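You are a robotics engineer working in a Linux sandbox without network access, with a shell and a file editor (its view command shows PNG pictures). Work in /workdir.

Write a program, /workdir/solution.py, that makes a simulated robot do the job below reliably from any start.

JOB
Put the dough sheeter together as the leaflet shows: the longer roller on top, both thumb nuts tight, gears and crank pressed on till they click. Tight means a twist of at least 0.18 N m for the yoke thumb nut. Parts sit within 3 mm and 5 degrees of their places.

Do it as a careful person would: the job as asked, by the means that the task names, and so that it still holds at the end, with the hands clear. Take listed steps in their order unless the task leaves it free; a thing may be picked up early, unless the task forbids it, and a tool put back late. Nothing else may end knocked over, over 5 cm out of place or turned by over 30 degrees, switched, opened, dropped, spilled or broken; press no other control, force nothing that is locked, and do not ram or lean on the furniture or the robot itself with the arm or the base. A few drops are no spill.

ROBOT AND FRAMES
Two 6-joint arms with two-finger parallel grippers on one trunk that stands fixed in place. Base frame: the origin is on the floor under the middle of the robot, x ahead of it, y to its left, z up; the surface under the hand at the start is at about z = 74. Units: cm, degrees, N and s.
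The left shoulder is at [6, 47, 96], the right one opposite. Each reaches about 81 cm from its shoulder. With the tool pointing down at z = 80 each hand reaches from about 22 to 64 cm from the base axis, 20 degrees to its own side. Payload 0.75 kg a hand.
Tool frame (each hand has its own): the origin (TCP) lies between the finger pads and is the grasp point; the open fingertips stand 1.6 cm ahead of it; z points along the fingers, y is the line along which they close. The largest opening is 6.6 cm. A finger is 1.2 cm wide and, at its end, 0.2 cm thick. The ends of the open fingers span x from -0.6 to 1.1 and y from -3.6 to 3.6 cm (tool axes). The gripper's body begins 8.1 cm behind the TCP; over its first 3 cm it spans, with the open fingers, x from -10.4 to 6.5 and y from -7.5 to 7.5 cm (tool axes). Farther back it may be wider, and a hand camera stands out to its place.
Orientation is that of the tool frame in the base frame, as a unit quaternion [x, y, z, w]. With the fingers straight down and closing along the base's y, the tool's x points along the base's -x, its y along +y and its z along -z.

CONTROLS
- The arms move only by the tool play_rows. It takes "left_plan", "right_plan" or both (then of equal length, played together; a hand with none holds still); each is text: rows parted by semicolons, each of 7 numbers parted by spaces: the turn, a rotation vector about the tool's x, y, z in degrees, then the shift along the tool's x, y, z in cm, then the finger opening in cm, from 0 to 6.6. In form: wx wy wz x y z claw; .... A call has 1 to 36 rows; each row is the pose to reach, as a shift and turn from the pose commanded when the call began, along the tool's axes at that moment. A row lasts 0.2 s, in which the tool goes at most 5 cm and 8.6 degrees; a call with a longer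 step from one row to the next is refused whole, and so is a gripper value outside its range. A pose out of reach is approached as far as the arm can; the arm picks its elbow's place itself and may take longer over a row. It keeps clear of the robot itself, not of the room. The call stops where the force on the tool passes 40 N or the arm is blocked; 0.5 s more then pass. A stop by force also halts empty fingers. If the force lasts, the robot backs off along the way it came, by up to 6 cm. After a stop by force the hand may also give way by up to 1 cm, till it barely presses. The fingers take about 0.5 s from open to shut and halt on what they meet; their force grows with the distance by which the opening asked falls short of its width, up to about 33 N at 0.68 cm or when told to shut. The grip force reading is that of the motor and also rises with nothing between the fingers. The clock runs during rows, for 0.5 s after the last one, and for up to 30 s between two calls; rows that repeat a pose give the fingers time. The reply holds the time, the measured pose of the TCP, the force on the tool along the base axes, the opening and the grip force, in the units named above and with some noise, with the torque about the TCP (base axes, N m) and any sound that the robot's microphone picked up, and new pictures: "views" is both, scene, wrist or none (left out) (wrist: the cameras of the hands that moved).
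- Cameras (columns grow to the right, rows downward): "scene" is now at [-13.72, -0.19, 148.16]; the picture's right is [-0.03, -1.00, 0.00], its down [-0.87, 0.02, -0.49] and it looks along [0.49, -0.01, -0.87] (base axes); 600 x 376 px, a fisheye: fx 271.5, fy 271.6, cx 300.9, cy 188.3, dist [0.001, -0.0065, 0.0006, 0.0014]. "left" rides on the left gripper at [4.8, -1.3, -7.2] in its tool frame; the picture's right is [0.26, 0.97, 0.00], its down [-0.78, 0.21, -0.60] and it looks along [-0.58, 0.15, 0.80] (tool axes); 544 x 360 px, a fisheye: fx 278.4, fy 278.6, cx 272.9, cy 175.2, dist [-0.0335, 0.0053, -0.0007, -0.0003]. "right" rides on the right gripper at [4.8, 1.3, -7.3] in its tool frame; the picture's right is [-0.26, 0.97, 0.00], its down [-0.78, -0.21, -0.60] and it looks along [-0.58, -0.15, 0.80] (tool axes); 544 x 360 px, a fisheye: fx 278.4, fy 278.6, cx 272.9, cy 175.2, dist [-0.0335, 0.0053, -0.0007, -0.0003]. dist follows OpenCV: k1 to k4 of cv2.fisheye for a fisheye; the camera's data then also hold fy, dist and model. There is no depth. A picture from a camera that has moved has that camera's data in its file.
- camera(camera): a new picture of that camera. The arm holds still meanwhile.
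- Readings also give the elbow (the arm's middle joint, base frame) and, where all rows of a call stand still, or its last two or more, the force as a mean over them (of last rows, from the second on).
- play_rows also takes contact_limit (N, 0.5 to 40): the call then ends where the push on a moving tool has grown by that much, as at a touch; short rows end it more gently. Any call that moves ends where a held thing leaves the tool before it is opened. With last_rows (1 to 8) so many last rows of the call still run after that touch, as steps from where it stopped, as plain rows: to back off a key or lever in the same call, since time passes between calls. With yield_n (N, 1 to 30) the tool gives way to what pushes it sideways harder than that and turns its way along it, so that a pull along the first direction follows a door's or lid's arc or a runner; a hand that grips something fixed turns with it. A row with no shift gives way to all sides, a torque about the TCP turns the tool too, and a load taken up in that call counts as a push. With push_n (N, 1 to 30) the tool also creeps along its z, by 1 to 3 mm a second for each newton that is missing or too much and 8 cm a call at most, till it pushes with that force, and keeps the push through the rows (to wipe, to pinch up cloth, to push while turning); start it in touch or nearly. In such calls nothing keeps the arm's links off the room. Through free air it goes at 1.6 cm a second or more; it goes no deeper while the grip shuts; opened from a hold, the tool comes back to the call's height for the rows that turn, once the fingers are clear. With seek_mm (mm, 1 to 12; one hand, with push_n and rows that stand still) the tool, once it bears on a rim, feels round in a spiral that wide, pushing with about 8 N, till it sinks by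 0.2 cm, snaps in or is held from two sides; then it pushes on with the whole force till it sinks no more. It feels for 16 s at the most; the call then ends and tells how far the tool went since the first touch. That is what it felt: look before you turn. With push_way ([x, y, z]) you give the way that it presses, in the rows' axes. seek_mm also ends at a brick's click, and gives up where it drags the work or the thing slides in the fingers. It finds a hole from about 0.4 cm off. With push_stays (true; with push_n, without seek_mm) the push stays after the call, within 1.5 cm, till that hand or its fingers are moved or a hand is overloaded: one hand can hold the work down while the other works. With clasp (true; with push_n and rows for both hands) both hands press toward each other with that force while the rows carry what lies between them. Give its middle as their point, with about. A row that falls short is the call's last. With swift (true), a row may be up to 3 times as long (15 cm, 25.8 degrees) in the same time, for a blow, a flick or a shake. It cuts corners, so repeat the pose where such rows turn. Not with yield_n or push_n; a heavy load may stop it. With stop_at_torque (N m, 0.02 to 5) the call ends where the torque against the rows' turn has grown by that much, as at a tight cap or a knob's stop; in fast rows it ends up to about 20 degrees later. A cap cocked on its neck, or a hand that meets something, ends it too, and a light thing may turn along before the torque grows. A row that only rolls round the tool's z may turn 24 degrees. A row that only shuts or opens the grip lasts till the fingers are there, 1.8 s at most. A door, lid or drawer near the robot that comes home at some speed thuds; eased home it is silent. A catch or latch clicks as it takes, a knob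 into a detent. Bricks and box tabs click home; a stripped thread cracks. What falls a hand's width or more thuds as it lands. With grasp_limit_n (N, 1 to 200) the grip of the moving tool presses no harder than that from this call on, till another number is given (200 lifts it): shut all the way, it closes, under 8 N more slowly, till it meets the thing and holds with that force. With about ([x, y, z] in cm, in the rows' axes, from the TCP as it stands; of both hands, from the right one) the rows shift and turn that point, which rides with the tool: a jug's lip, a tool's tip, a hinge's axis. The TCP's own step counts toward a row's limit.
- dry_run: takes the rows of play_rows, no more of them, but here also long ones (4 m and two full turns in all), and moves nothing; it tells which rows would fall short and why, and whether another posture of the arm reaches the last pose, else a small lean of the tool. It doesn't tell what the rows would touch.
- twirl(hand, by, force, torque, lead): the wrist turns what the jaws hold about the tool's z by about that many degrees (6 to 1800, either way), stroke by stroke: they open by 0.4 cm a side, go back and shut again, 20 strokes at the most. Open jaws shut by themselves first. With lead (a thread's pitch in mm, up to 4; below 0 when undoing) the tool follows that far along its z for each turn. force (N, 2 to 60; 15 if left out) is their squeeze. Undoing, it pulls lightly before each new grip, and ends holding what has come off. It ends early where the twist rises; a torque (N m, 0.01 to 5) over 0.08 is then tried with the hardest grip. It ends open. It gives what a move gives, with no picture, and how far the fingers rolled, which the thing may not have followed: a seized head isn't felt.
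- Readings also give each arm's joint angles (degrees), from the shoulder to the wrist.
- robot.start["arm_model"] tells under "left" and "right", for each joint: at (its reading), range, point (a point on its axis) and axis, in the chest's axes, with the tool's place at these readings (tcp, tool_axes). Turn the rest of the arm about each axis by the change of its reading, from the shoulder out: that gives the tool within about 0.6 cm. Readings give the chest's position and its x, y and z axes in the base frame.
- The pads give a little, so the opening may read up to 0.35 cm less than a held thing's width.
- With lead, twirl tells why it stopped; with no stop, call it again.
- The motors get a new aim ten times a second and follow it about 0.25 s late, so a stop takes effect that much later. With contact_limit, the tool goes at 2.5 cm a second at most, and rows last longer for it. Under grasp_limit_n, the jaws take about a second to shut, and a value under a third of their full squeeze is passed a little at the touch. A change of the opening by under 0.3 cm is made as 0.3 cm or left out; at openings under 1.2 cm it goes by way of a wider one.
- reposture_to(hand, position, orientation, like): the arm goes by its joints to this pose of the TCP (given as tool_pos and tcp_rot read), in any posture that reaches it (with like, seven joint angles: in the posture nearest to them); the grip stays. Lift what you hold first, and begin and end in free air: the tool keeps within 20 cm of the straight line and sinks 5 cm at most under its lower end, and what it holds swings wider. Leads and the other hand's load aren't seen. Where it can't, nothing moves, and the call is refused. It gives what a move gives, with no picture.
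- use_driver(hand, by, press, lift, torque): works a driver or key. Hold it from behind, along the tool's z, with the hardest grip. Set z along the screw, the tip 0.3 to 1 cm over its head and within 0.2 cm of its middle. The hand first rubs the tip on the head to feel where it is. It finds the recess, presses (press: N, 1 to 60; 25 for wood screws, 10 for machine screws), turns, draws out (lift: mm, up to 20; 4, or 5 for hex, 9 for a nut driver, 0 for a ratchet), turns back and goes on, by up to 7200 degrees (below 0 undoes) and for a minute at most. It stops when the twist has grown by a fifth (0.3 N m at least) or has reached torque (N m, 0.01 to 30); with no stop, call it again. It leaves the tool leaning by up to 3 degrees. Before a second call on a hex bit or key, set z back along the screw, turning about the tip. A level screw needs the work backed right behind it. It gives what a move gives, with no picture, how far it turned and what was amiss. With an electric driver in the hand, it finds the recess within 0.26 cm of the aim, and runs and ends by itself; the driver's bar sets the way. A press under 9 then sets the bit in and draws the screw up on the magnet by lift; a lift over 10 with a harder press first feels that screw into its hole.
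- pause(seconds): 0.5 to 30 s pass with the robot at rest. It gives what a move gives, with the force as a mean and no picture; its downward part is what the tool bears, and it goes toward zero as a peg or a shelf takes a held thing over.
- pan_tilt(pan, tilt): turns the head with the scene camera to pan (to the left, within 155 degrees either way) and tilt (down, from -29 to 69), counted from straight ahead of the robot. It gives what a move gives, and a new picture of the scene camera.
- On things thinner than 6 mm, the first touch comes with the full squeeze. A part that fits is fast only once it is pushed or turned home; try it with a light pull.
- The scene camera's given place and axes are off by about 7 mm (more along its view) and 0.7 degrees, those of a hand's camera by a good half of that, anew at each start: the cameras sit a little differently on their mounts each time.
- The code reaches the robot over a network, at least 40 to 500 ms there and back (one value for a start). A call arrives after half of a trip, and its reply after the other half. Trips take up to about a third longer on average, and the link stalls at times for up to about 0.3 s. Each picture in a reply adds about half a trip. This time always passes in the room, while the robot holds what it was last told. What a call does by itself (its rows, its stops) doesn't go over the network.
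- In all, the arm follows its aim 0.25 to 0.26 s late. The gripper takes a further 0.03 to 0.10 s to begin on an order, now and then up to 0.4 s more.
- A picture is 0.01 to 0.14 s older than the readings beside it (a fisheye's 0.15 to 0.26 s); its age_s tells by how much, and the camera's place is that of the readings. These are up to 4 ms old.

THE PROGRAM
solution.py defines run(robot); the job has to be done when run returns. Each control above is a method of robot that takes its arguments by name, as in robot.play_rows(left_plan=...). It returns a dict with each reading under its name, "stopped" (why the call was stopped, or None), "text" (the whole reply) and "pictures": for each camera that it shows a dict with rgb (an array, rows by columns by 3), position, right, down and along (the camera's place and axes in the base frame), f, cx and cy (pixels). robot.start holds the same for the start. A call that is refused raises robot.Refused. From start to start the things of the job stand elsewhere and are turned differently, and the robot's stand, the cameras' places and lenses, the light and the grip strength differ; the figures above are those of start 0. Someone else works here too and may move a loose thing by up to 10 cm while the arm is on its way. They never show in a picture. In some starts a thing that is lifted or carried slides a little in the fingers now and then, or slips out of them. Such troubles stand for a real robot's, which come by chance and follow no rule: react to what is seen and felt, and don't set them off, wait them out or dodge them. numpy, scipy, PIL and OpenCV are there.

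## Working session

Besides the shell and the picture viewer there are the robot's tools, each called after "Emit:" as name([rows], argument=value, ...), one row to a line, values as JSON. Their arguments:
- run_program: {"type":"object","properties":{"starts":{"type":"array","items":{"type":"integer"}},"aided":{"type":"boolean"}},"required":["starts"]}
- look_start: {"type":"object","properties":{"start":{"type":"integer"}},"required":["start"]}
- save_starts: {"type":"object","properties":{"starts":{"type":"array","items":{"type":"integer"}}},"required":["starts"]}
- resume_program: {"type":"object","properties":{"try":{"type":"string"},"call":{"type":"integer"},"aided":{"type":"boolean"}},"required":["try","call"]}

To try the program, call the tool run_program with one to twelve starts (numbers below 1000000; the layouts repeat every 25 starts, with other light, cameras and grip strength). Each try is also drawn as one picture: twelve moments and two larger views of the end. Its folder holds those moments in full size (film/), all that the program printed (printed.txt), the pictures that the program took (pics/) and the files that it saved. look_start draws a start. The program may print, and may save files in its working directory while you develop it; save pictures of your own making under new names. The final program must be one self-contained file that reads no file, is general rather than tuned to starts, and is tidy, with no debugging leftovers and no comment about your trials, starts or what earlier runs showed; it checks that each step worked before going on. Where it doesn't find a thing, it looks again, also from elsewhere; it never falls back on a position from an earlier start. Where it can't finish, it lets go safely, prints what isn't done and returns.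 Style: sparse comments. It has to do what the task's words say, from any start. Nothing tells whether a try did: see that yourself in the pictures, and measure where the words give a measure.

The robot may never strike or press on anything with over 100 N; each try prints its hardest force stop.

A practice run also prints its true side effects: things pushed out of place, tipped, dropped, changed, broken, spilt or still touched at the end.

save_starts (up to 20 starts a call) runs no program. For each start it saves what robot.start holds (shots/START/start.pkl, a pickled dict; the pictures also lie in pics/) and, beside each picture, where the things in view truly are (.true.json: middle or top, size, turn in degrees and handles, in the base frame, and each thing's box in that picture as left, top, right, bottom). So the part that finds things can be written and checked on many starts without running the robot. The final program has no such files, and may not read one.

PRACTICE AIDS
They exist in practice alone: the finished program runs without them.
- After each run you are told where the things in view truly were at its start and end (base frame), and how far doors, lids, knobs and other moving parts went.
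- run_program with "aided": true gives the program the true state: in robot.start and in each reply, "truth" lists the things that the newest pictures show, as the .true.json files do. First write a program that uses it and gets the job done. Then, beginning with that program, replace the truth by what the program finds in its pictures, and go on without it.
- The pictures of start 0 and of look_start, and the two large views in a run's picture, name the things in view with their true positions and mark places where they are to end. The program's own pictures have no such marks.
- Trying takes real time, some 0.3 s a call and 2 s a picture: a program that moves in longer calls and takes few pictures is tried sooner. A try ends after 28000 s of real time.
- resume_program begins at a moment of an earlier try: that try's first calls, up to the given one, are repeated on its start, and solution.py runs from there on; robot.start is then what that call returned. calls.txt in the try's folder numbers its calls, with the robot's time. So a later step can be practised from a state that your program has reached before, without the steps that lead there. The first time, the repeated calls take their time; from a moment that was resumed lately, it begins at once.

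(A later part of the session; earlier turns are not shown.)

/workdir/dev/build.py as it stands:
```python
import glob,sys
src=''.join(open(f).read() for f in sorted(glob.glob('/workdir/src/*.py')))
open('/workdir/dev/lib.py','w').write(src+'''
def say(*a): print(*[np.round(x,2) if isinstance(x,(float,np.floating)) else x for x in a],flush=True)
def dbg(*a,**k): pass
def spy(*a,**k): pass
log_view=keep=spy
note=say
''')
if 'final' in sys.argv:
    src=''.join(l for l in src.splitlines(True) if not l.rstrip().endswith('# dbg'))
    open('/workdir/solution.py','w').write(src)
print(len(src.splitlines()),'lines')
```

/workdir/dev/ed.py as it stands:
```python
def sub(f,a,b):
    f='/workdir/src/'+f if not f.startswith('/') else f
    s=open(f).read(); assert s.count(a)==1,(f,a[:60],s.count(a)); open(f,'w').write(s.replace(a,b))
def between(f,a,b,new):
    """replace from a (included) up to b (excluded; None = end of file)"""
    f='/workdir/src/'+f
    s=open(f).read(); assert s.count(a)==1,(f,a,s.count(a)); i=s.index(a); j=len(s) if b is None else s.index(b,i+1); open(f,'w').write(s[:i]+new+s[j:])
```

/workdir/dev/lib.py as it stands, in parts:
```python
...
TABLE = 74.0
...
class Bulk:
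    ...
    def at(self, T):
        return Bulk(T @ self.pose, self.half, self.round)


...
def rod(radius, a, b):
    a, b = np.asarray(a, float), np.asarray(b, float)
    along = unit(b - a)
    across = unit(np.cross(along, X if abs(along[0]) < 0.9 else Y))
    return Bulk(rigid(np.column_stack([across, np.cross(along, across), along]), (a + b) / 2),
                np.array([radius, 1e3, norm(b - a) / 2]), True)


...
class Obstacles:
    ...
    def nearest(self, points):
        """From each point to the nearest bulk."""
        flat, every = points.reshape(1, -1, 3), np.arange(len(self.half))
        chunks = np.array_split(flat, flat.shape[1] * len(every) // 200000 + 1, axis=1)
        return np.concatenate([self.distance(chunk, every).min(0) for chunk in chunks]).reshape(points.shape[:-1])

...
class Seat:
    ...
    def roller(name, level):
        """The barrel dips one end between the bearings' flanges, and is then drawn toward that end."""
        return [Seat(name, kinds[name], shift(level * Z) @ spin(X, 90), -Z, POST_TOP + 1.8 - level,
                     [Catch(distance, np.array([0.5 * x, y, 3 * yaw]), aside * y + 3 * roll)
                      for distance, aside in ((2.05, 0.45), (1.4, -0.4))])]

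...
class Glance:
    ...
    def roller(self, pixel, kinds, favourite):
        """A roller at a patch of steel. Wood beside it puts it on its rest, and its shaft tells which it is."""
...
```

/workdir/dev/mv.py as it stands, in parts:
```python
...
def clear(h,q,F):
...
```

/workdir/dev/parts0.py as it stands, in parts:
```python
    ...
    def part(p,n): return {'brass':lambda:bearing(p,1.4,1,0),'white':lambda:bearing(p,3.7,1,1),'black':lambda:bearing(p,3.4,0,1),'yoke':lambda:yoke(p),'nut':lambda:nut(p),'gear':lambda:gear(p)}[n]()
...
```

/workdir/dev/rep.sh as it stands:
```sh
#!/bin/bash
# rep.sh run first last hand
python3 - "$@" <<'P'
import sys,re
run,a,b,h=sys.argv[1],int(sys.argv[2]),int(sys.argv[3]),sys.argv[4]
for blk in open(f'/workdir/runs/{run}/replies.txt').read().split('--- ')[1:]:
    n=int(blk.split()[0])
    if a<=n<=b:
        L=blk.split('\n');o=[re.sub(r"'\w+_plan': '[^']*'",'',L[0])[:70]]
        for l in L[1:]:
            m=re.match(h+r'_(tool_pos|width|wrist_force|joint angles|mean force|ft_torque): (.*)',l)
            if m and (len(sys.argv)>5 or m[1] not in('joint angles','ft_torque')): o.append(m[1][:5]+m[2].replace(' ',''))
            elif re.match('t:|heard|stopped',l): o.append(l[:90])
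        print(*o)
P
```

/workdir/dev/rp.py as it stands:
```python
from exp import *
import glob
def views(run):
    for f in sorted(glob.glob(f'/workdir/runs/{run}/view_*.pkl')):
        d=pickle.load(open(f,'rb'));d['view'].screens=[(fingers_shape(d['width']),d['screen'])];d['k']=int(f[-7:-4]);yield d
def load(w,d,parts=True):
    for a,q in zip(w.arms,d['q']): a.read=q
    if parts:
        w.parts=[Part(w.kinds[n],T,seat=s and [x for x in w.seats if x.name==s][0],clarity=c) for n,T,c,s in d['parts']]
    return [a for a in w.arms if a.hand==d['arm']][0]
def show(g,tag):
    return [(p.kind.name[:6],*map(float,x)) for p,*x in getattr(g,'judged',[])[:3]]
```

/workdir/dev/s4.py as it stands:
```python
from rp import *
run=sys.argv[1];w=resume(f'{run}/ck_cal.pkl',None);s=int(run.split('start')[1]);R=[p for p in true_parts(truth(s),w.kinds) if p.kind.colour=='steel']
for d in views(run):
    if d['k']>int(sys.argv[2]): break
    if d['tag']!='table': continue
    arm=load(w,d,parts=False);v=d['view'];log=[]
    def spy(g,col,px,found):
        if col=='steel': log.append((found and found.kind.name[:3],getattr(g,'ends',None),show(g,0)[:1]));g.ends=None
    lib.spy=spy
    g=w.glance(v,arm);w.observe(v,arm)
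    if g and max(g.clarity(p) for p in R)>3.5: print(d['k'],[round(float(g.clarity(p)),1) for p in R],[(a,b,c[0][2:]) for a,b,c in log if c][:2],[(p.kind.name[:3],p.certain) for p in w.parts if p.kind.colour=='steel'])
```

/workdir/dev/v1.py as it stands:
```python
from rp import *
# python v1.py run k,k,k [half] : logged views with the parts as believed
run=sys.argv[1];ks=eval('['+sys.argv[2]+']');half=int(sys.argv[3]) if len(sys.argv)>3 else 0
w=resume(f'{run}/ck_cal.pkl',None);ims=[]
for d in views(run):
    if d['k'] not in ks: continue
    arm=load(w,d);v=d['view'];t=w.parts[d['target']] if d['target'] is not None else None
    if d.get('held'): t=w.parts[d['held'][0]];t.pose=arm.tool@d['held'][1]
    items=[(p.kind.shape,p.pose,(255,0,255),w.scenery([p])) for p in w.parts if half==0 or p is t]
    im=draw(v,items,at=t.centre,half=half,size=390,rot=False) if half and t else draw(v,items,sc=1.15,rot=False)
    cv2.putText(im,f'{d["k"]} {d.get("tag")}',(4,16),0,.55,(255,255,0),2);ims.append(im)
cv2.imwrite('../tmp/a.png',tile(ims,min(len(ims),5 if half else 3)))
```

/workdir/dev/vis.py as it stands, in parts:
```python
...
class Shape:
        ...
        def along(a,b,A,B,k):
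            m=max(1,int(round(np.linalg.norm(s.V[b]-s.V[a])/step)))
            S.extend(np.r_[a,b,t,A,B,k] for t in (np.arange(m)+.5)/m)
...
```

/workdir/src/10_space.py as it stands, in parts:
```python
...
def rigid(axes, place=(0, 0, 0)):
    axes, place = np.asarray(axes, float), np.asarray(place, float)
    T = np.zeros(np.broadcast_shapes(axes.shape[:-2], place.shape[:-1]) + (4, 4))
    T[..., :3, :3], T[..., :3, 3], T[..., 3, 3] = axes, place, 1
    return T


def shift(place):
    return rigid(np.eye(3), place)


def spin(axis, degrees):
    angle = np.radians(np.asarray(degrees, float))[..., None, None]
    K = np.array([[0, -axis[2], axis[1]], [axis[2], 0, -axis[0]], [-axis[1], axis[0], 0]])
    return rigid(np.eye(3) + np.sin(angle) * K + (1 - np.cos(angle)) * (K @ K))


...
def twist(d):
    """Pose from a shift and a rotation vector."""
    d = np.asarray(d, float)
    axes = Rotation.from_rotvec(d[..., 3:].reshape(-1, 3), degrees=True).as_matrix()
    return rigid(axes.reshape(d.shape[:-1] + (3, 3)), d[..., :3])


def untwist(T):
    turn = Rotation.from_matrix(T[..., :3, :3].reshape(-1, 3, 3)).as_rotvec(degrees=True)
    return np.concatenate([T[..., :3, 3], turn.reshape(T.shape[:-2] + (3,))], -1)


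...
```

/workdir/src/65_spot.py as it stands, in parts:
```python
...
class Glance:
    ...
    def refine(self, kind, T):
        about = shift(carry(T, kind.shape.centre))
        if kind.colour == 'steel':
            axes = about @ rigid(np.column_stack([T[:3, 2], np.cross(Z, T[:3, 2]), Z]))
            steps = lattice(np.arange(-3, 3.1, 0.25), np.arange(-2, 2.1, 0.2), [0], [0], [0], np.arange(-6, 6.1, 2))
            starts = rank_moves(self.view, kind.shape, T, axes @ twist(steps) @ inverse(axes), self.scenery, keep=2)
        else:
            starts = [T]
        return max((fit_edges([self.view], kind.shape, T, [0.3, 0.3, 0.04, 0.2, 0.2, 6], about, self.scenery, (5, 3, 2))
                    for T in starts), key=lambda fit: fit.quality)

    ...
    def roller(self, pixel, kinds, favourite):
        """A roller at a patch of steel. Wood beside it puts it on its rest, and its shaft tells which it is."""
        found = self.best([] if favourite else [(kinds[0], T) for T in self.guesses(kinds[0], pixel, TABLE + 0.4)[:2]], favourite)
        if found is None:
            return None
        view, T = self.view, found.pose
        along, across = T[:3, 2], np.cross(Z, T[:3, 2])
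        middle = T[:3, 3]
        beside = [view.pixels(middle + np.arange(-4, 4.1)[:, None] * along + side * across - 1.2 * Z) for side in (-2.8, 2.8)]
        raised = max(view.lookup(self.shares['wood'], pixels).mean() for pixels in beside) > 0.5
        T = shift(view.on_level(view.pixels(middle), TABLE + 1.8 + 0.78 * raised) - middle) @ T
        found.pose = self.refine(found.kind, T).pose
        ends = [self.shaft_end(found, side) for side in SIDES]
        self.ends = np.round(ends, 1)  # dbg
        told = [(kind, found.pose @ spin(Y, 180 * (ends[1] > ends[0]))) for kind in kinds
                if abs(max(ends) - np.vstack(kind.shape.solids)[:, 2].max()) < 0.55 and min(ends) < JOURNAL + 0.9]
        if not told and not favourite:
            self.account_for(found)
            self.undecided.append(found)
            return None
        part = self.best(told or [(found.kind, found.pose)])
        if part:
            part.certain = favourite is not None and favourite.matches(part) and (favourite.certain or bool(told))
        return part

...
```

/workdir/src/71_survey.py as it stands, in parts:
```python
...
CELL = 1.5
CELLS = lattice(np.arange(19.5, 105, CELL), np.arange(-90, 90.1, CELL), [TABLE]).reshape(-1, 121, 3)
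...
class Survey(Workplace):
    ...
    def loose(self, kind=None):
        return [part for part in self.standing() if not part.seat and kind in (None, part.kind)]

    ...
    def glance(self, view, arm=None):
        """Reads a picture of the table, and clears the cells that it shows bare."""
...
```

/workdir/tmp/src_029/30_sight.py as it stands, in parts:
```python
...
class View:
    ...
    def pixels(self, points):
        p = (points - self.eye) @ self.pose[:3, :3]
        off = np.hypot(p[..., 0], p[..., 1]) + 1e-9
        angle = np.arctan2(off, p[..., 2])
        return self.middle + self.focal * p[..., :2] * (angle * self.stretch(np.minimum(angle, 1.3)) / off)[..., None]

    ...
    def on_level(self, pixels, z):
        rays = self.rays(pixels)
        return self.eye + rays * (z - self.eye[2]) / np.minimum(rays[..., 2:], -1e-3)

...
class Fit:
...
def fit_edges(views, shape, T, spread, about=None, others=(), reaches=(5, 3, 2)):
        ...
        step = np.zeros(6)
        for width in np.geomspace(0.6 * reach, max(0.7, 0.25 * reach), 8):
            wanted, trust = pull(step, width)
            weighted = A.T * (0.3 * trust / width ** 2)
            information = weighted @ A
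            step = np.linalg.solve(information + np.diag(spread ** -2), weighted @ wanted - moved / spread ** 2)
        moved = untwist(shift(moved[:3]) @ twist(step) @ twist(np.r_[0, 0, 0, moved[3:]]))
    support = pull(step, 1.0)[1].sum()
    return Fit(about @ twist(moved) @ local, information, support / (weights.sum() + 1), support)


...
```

```bash
cd /workdir/dev; python - <<'E'
from rp import *
run='034_start14';last=None
for d in views(run):
    if d['k']>60: break
    s=[(n[:3],T[:3,3].round(1).tolist(),T[:2,2].round(1).tolist(),round(float(c),1)) for n,T,c,_ in d['parts'] if 'er roller' in n]
    if s!=last: print(d['k'],d['tag'],s)
    last=s
E
python v1.py 034_start14 25,27,51,52,58,60,66,68,69 0
```

```text
1 table []
17 table [('low', [48.7, 37.9, 76.6], [0.1, -1.0], 4.7)]
25 table [('low', [48.7, 37.9, 76.6], [0.1, -1.0], 4.7), ('upp', [56.4, 38.8, 76.6], [0.1, -1.0], 5.9)]
26 table [('upp', [56.3, 39.0, 76.5], [0.1, -1.0], 8.2), ('low', [48.7, 37.9, 76.5], [0.1, -1.0], 4.6)]
28 table [('upp', [56.3, 39.0, 76.5], [0.1, -1.0], 8.2), ('low', [48.7, 38.2, 76.5], [0.1, -1.0], 4.9)]
29 table [('low', [48.7, 38.2, 76.5], [0.1, -1.0], 4.9), ('upp', [56.2, 38.4, 76.2], [0.2, -1.1], 2.9)]
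52 table [('upp', [56.2, 38.4, 76.2], [0.2, -1.1], 2.9)]
53 table [('upp', [56.2, 38.4, 76.2], [0.2, -1.1], 2.9), ('low', [48.7, 37.9, 76.6], [0.1, -1.0], 4.1)]
54 table [('upp', [56.2, 38.4, 76.2], [0.2, -1.1], 2.9), ('low', [48.8, 37.6, 76.6], [0.1, -1.0], 2.3)]
60 table [('upp', [56.2, 38.4, 76.2], [0.2, -1.1], 2.9), ('low', [48.4, 38.4, 75.7], [0.2, -1.0], 4.8)]
```

View /workdir/tmp/a.png

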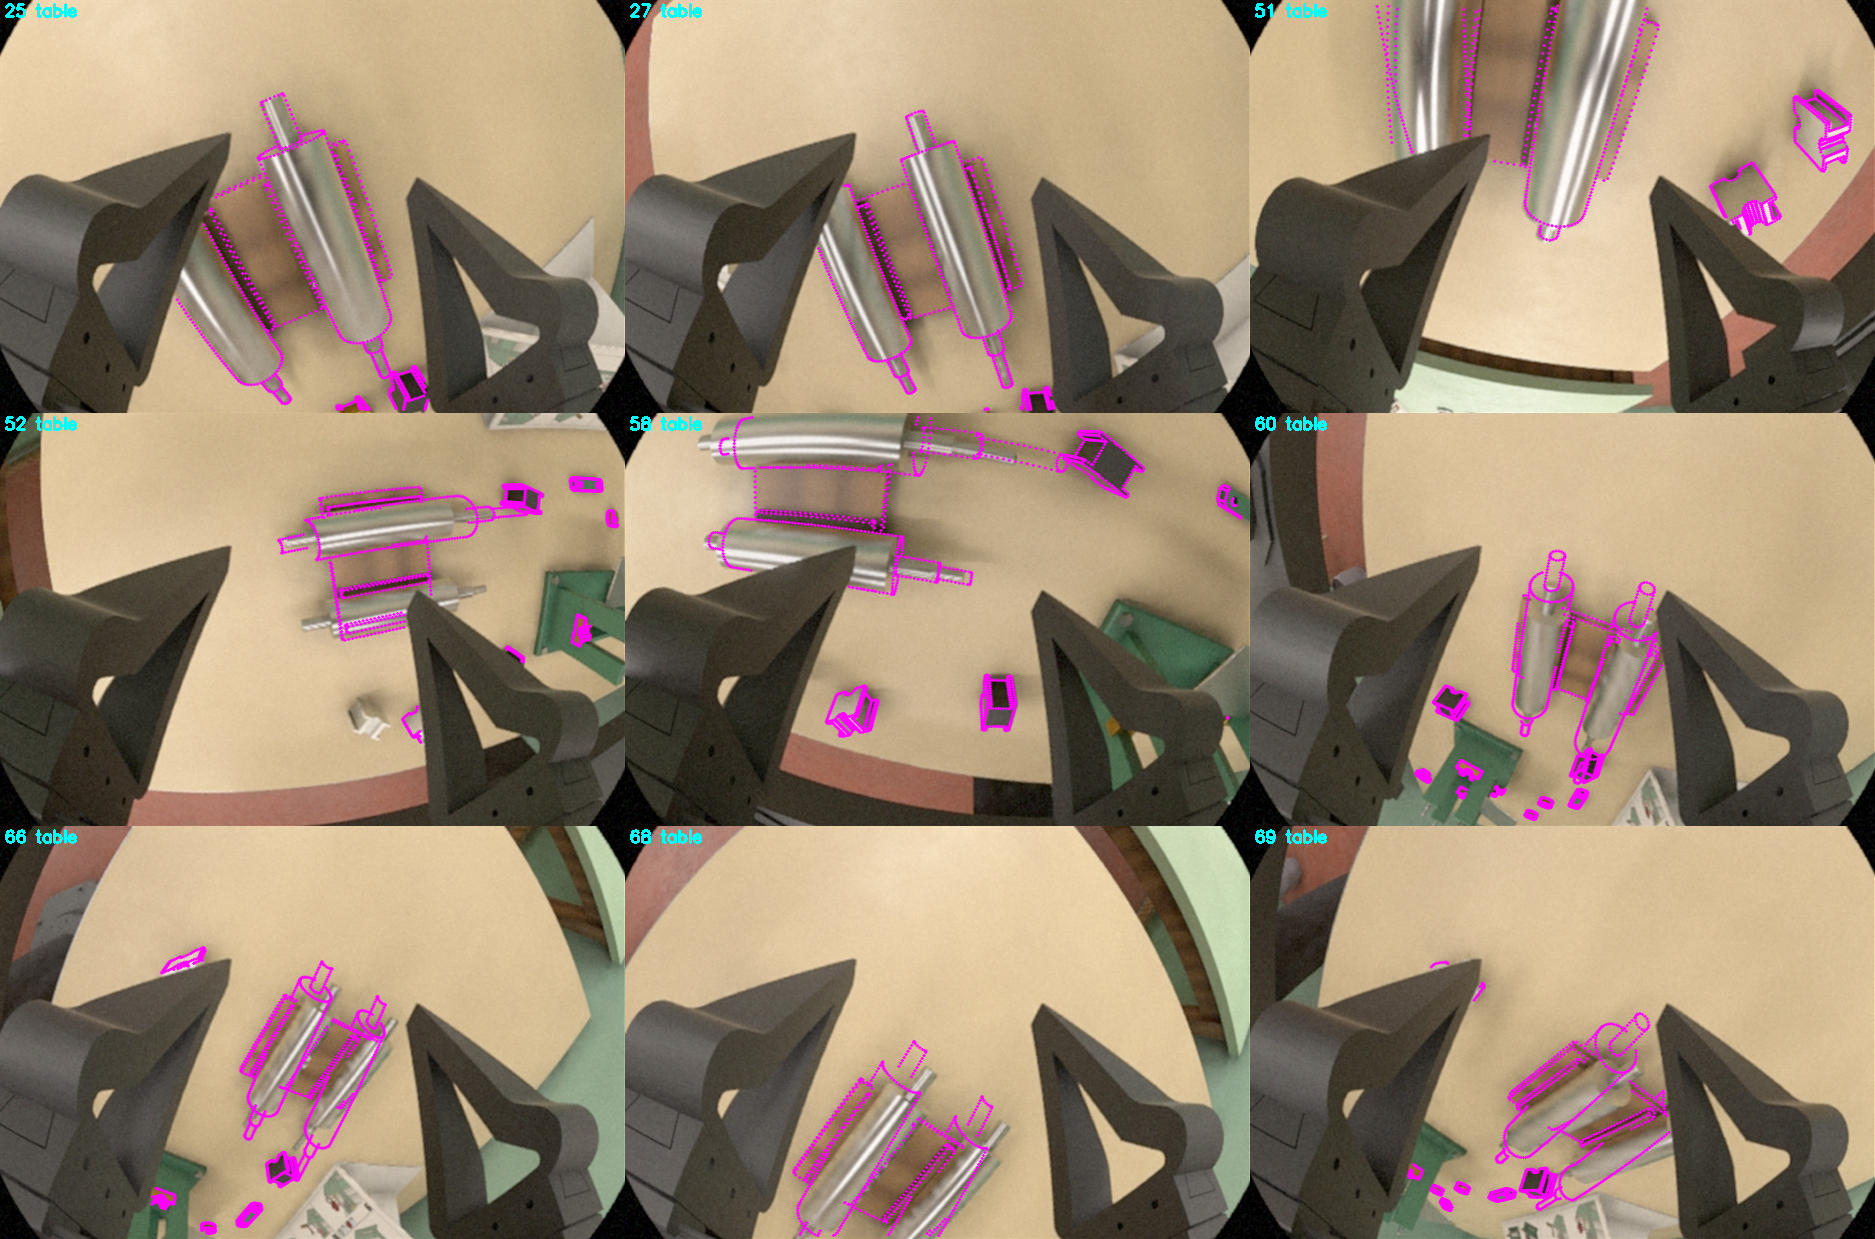

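```bash
cd /workdir/dev; sed -n 1,60p ../src/10_space.py | grep -n "def " ; python - <<'E'
from ed import *
sub('65_spot.py','''            axes = about @ rigid(np.column_stack([T[:3, 2], np.cross(Z, T[:3, 2]), Z]))
''','''            axes = about @ spin(Z, np.degrees(np.arctan2(T[1, 2], T[0, 2])))
''')
sub('65_spot.py','''        T = shift(view.on_level(view.pixels(middle), TABLE + 1.8 + 0.78 * raised) - middle) @ T
''','''        T = (shift(view.on_level(view.pixels(middle), TABLE + 1.8 + 0.78 * raised))
             @ spin(Z, np.degrees(np.arctan2(along[1], along[0]))) @ spin(Y, 90))
''')
sub('30_sight.py','return Fit(about @ twist(moved) @ local, information','return Fit(twist(untwist(about @ twist(moved) @ local)), information')
E
cd ..; python dev/build.py; cd dev;  (python s4.py 034_start14 60 > ../tmp/o1 & python s4.py 034_start22 70 > ../tmp/o2; wait); cat ../tmp/o1 ../tmp/o2 | sed 's/array//g' | cut -c1-200
```

```text
29:def unit(v):
33:def rigid(axes, place=(0, 0, 0)):
40:def shift(place):
44:def spin(axis, degrees):
50:def inverse(T):
55:def carry(T, points):
2630 lines
8 [4.5, 4.7] [(None, None, (0.35, 0.3, 0.8)), (None, None, (0.27, 0.19, 0.98))] []
15 [4.6, 0.0] [(None, None, (0.43, 0.84, 0.8)), (None, ([0. , 8.6]), (0.56, 0.64, 0.99))] []
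16 [7.2, 8.6] [(None, ([0., 9.]), (0.51, 0.73, 0.92)), ('low', ([10.8,  9.1]), (0.66, 0.72, 0.87))] [('low', False)]
24 [2.4, 10.1] [('upp', ([12.2,  8.9]), (0.59, 0.55, 1.0))] [('low', False), ('upp', False)]
25 [6.2, 14.8] [('upp', ([12.3,  8.9]), (0.63, 0.74, 0.96)), ('low', ([0., 0.]), (0.73, 0.65, 0.96))] [('upp', True), ('low', False)]
26 [2.4, 10.7] [] [('upp', True), ('low', False)]
27 [7.1, 13.1] [('low', ([10.7,  0. ]), (0.73, 0.7, 0.88))] [('upp', True), ('low', True)]
28 [7.1, 6.3] [] [('upp', True), ('low', True)]
51 [10.3, 2.5] [] [('upp', True), ('low', True)]
52 [6.3, 9.5] [] [('upp', True), ('low', True)]
53 [4.2, 2.8] [] [('upp', True), ('low', True)]
56 [3.9, 1.1] [(None, None, (0.39, 0.75, 0.45))] [('upp', True), ('low', True)]
58 [8.5, 9.5] [] [('upp', True), ('low', True)]
59 [9.3, 3.7] [] [('upp', True), ('low', True)]
60 [9.1, 8.7] [] [('upp', True), ('low', True)]
3 [5.0, 1.8] [(None, None, (0.36, 0.46, 0.79))] []
8 [4.8, 4.1] [] []
11 [0.1, 4.9] [] []
12 [4.2, 6.0] [(None, None, (0.15, 0.15, 0.76)), ('upp', ([11.8,  0. ]), (0.59, 0.49, 0.99))] [('upp', False)]
21 [0.4, 12.4] [('upp', ([0. , 8.9]), (0.65, 0.75, 0.72)), (None, None, (0.6, 0.47, 0.86))] [('upp', False)]
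22 [11.1, 11.3] [('upp', ([12.4,  8.9]), (0.64, 0.79, 0.83)), (None, ([11.4,  9. ]), (0.63, 0.66, 0.81))] [('upp', True)]
23 [11.3, 3.4] [('low', ([11. ,  8.9]), (0.65, 0.64, 0.9))] [('upp', True), ('low', False)]
24 [9.4, 6.9] [('low', ([10.8,  9. ]), (0.58, 0.68, 0.99))] [('upp', True), ('low', True)]
38 [9.8, 1.6] [('low', ([0. , 8.9]), (0.7, 0.71, 0.94)), (None, None, (0.28, 0.35, 0.78))] [('upp', True), ('low', True)]
40 [10.5, 1.7] [(None, None, (0.24, 0.3, 0.93)), (None, None, (0.47, 0.17, 0.99))] [('upp', True), ('low', True)]
41 [3.7, 2.3] [] [('upp', True), ('low', True)]
42 [11.2, 10.9] [] [('upp', True), ('low', True)]
45 [12.3, 1.4] [(None, None, (0.35, 0.23, 0.99))] [('upp', True), ('low', True)]
46 [8.3, 3.1] [] [('upp', True), ('low', True)]
48 [10.9, 0.9] [(None, None, (0.21, 0.08, 0.88)), (None, None, (0.35, 0.37, 0.93))] [('upp', True), ('low', True)]
50 [7.1, 0.0] [(None, None, (0.3, 0.27, 0.99))] [('upp', True), ('low', True)]
51 [11.8, 0.2] [] [('upp', True), ('low', True)]
52 [10.9, 10.6] [] [('upp', True), ('low', True)]
55 [11.3, 9.4] [] [('upp', True), ('low', True)]
56 [10.3, 1.9] [] [('upp', True), ('low', True)]
57 [11.6, 8.8] [] [('upp', True), ('low', True)]
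61 [5.7, 10.3] [] [('upp', True), ('low', True)]
64 [13.3, 6.0] [] [('upp', True), ('low', True)]
68 [9.3, 5.1] [] [('upp', True), ('low', True)]
```

```bash
cd /workdir/dev; python - <<'E'
from ed import *
between('71_survey.py','        for roller in glance.undecided','        view.cache.clear()','''        for roller in glance.undecided + [part for part in self.loose() if part.kind.colour == 'steel']:
            line = Obstacles([rod(CELL, -13 * Z, 13 * Z).at(roller.pose)])
            self.doubt[line.nearest(CELLS + 2.5 * Z) < 0] = 0 if roller.certain and roller in self.parts else 3
''')
E
cd ..; python dev/build.py; sed -n '/checkpoint s2/,/checkpoint s3/p;/checkpoint s5/,$p' runs/034_start1/log.txt | cut -c1-170 | grep -v "view\|frame \[" | head -32; echo; sed -n '/checkpoint s0/,$p' runs/034_start18/log.txt | cut -c1-170 | grep -v "frame \[" | head -36; echo;  grep -B8 "held thing" runs/034_start7/log.txt | cut -c1-170; bash dev/rep.sh 034_start7 360 363 right j
```

```text
2630 lines
== checkpoint s2 after call 106
lower roller cost 32.53 left direct [56.52 30.49 76.56] t 295.2 call 106
  hover [ 0.19  0.39  0.06  0.23 -0.11 -0.46] 5.73 16
  at part [-0.04 -0.04  0.07 -0.04 -0.05  0.19] open 6.0
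  width 3.55 of 3.6 z [-0.12 -0.23 -0.97] [-0.2  0.8  3.6]
  hold  [ 0.04  0.04  0.   -0.02  0.41  0.33] q 0.61 | loose [-0.32 -0.   -0.01 -0.22  2.97 -0.44] 0.67
  laid [47.27 11.57 75.81] [-0.   -0.1  -0.1  -0.18 -0.08 -0.16] [-4.3  3.8  0.6]
lower roller cost 30.78 left direct [46.24 10.56 75.74] t 330.3 call 119
  hover [-0.05 -0.03 -0.01 -0.   -0.07 -0.01] 7.57 16
  at part [-0.08  0.03  0.04  0.2   0.24  0.3 ] open 5.4
  width 3.55 of 3.6 z [ 0.04 -0.45 -0.89] [-1.3  1.7  1.2]
  hold  [-0.06  0.01 -0.01  0.01  0.09  0.2 ] q 0.67 | loose [-0.35  0.01  0.09 -0.02  0.94  0.06] 0.68
  hold  [-0.02 -0.01 -0.01 -0.    0.04  0.11] q 0.7 | loose [-0.03 -0.01 -0.01 -0.05  0.14  0.1 ] 0.69
  short -0.0 z [ 0.83 -0.27 -0.49] left
  lined up [-0.08  0.38  2.54  3.21  0.28  0.  ]
  feel 2.05 left 1.41 [-0.15  0.33  1.41  3.8  -0.36 -0.41] [-1.2  0.9  0.3]
  feel 1.4 left 0.48 [ 0.12 -0.12  0.48  3.36  0.31  0.42] [-6.3  8.9  0.6]
  down 0.05 [ 0.1  -0.1   0.05  0.2  -0.3   0.04] [ 1.  -3.3 -2.4]
  seated 0.69 48.32 0.79 short -0.01
== checkpoint s3 after call 138
== checkpoint s5 after call 195
upper roller cost 29.62 left relay [63.02 26.3  76.59] t 486.0 call 195
  hover [-0.08 -0.01  0.17  0.18 -0.01  0.22] 7.18 16
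  at part [-0.   -0.01  0.02 -0.05 -0.06 -0.4 ] open 6.0
  width 3.52 of 3.6 z [ 0.23 -0.12 -0.97] [-3.2  0.6  1.4]
  heave [  17.74   54.36   58.62    3.55   52.32 -102.42] [  17.74   54.36   47.62    3.15   63.3  -101.66] [ 17.74  54.36  53.37   8.69 104.33 -89.28] [11.27 10.31]
  hold SLID [-0.01 -0.07  0.01 -0.03  0.1  -0.03] q 0.46 | loose [-0.12  0.    0.31  0.04  0.46  0.05] 0.7
SETBACK upper roller there is no place to take the upper roller to call 202
SETBACK upper roller there is no place to take the upper roller to call 202
SETBACK upper roller there is no place to take the upper roller to call 202
SETBACK upper roller there is no place to take the upper roller to call 202
SETBACK upper roller there is no place to take the upper roller to call 202

== checkpoint s0 after call 97
left bottom bearing cost 2.25 right direct [38.93 -5.59 74.69] t 367.8 call 116
  [view 41 table]
  hover [-0.03 -0.03 -0.04 -0.05  0.07 -0.03] 12.94 16
  at part [-0.12  0.09 -0.   -0.15  0.02  0.19] open 4.7
  width 2.26 of 2.3 z [ 0.65  0.27 -0.71] [-1.1 -2.1  2.6]
  [view 42 hold]
  hold  [-0.08  0.01 -0.    0.01  0.26  0.05] q 0.68 | loose [-0.11 -0.    0.05  0.16  1.65  0.26] 0.68
  [view 43 hold]
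  hold  [-0.01 -0.    0.01  0.09  0.1   0.29] q 0.67 | loose [-0.04 -0.02  0.06  0.43  0.68  0.33] 0.68
  short -0.0 z [ 0.71 -0.   -0.7 ] right
  lined up [-0.03 -0.05  8.73 -0.13  0.1   0.16]
  feel 8.6 left 8.0 [ 0.01  0.01  8.    0.11  0.11 -0.08] [0.8 1.3 0.8]
  down -0.0 [ 0.04 -0.   -0.   -0.02 -0.17 -0.19] [-0.5 -0.7  4.9]
  [view 44 seated]
  seated 0 0 0 short 0.0
  [view 45 seated]
  seated 0.62 97.03 0.9 short -0.04
== checkpoint s1 after call 135
right bottom bearing cost 14.9 left relay [48.11 31.52 74.7 ] t 409.4 call 135
  [view 46 table]
  hover [-0.    0.01 -0.01 -0.02  0.03  0.16] 11.92 16
  at part [ 0.04 -0.    0.04 -0.05 -0.09 -0.15] open 4.7
  width 0.0 of 2.3 z [ 0.13  0.03 -0.99] [-3.6  1.5  1. ]
SETBACK right bottom bearing the bottom bearing is not gripped as meant call 142
right bottom bearing cost 14.92 left relay [48.11 31.53 74.69] t 435.1 call 143
  [view 47 table]
  hover None None 16
SETBACK right bottom bearing the bottom bearing cannot be reached call 146
SETBACK right bottom bearing the bottom bearing cannot be reached call 146
SETBACK right bottom bearing the bottom bearing cannot be reached call 146
SETBACK right bottom bearing the bottom bearing cannot be reached call 146
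SETBACK right bottom bearing the bottom bearing cannot be reached call 146
SETBACK right bottom bearing the bottom bearing cannot be reached call 146
FAILED Setback('the bottom bearing cannot be reached') call 146
Traceback (most recent call last):

  frame [ 0.04  0.04  0.05 -0.05  0.    0.07] q 0.68 405.9
  seated 0.66 44.51 0.7 short -0.07
== checkpoint s1 after call 144
right bottom bearing cost 4.76 left direct [54.98 19.52 74.7 ] t 471.2 call 144
  [view 49 table]
  hover [ 0.   -0.09 -0.04 -0.05  0.03 -0.22] 11.98 14
  at part [ 0.03  0.14 -0.01  0.18 -0.17 -0.12] open 4.7
  width 2.24 of 2.3 z [-0.13  0.01 -0.99] [ 3.3 -0.4  5.3]
SETBACK right bottom bearing rm stopped: stopped in row 8 (left hand): the held thing left the tool call 149
360 camera {'camera': 'right'}
361 pan_tilt {'pan': 0, 'tilt': 50} t: 1105.8 tool_[73.71,-15.22,93.42] wrist[-6.2,-1.7,0.2] ft_to[0.04,-0.01,0.03] width6.6 joint[19.0,59.5,0.0,36.7,46.4,33.9,120.4]
362 play_rows {} t: 1110.0 tool_[47.51,-49.5,86.42] wrist[-3.2,1.0,0.2] ft_to[0.04,0.12,0.07] width6.6 joint[-17.2,40.7,0.0,77.8,29.8,96.0,39.9] stopped in row 16 (right hand): the arm was blocked; the commanded pose is now the measure
363 pan_tilt {'pan': 0, 'tilt': 50} t: 1111.1 tool_[47.61,-49.5,86.46] wrist[-2.8,0.7,1.1] ft_to[0.01,0.1,0.06] width6.6 joint[-17.2,40.7,0.0,77.6,29.9,96.0,39.9]
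```

```bash
cd /workdir; ls; wc -l src/*.py; ls runs | tail -20
```

```text
dev
pics
runs
shots
solution.py
src
start0
tmp
   176 src/10_space.py
   185 src/20_shapes.py
   178 src/30_sight.py
   209 src/40_arm.py
   204 src/50_room.py
    98 src/55_calib.py
   256 src/60_kinds.py
   200 src/65_spot.py
   104 src/70_cell.py
   227 src/71_survey.py
   240 src/72_plan.py
   221 src/80_handle.py
    94 src/82_nuts.py
    89 src/83_check.py
   149 src/85_job.py
  2630 total
029_start3
029_start4
030_start1
030_start2
030_start3
030_start5
031_start3
032_start1
032_start17
032_start21
032_start4
032_start5
032_start8
033_start8
034_start1
034_start14
034_start16
034_start18
034_start22
034_start7
```

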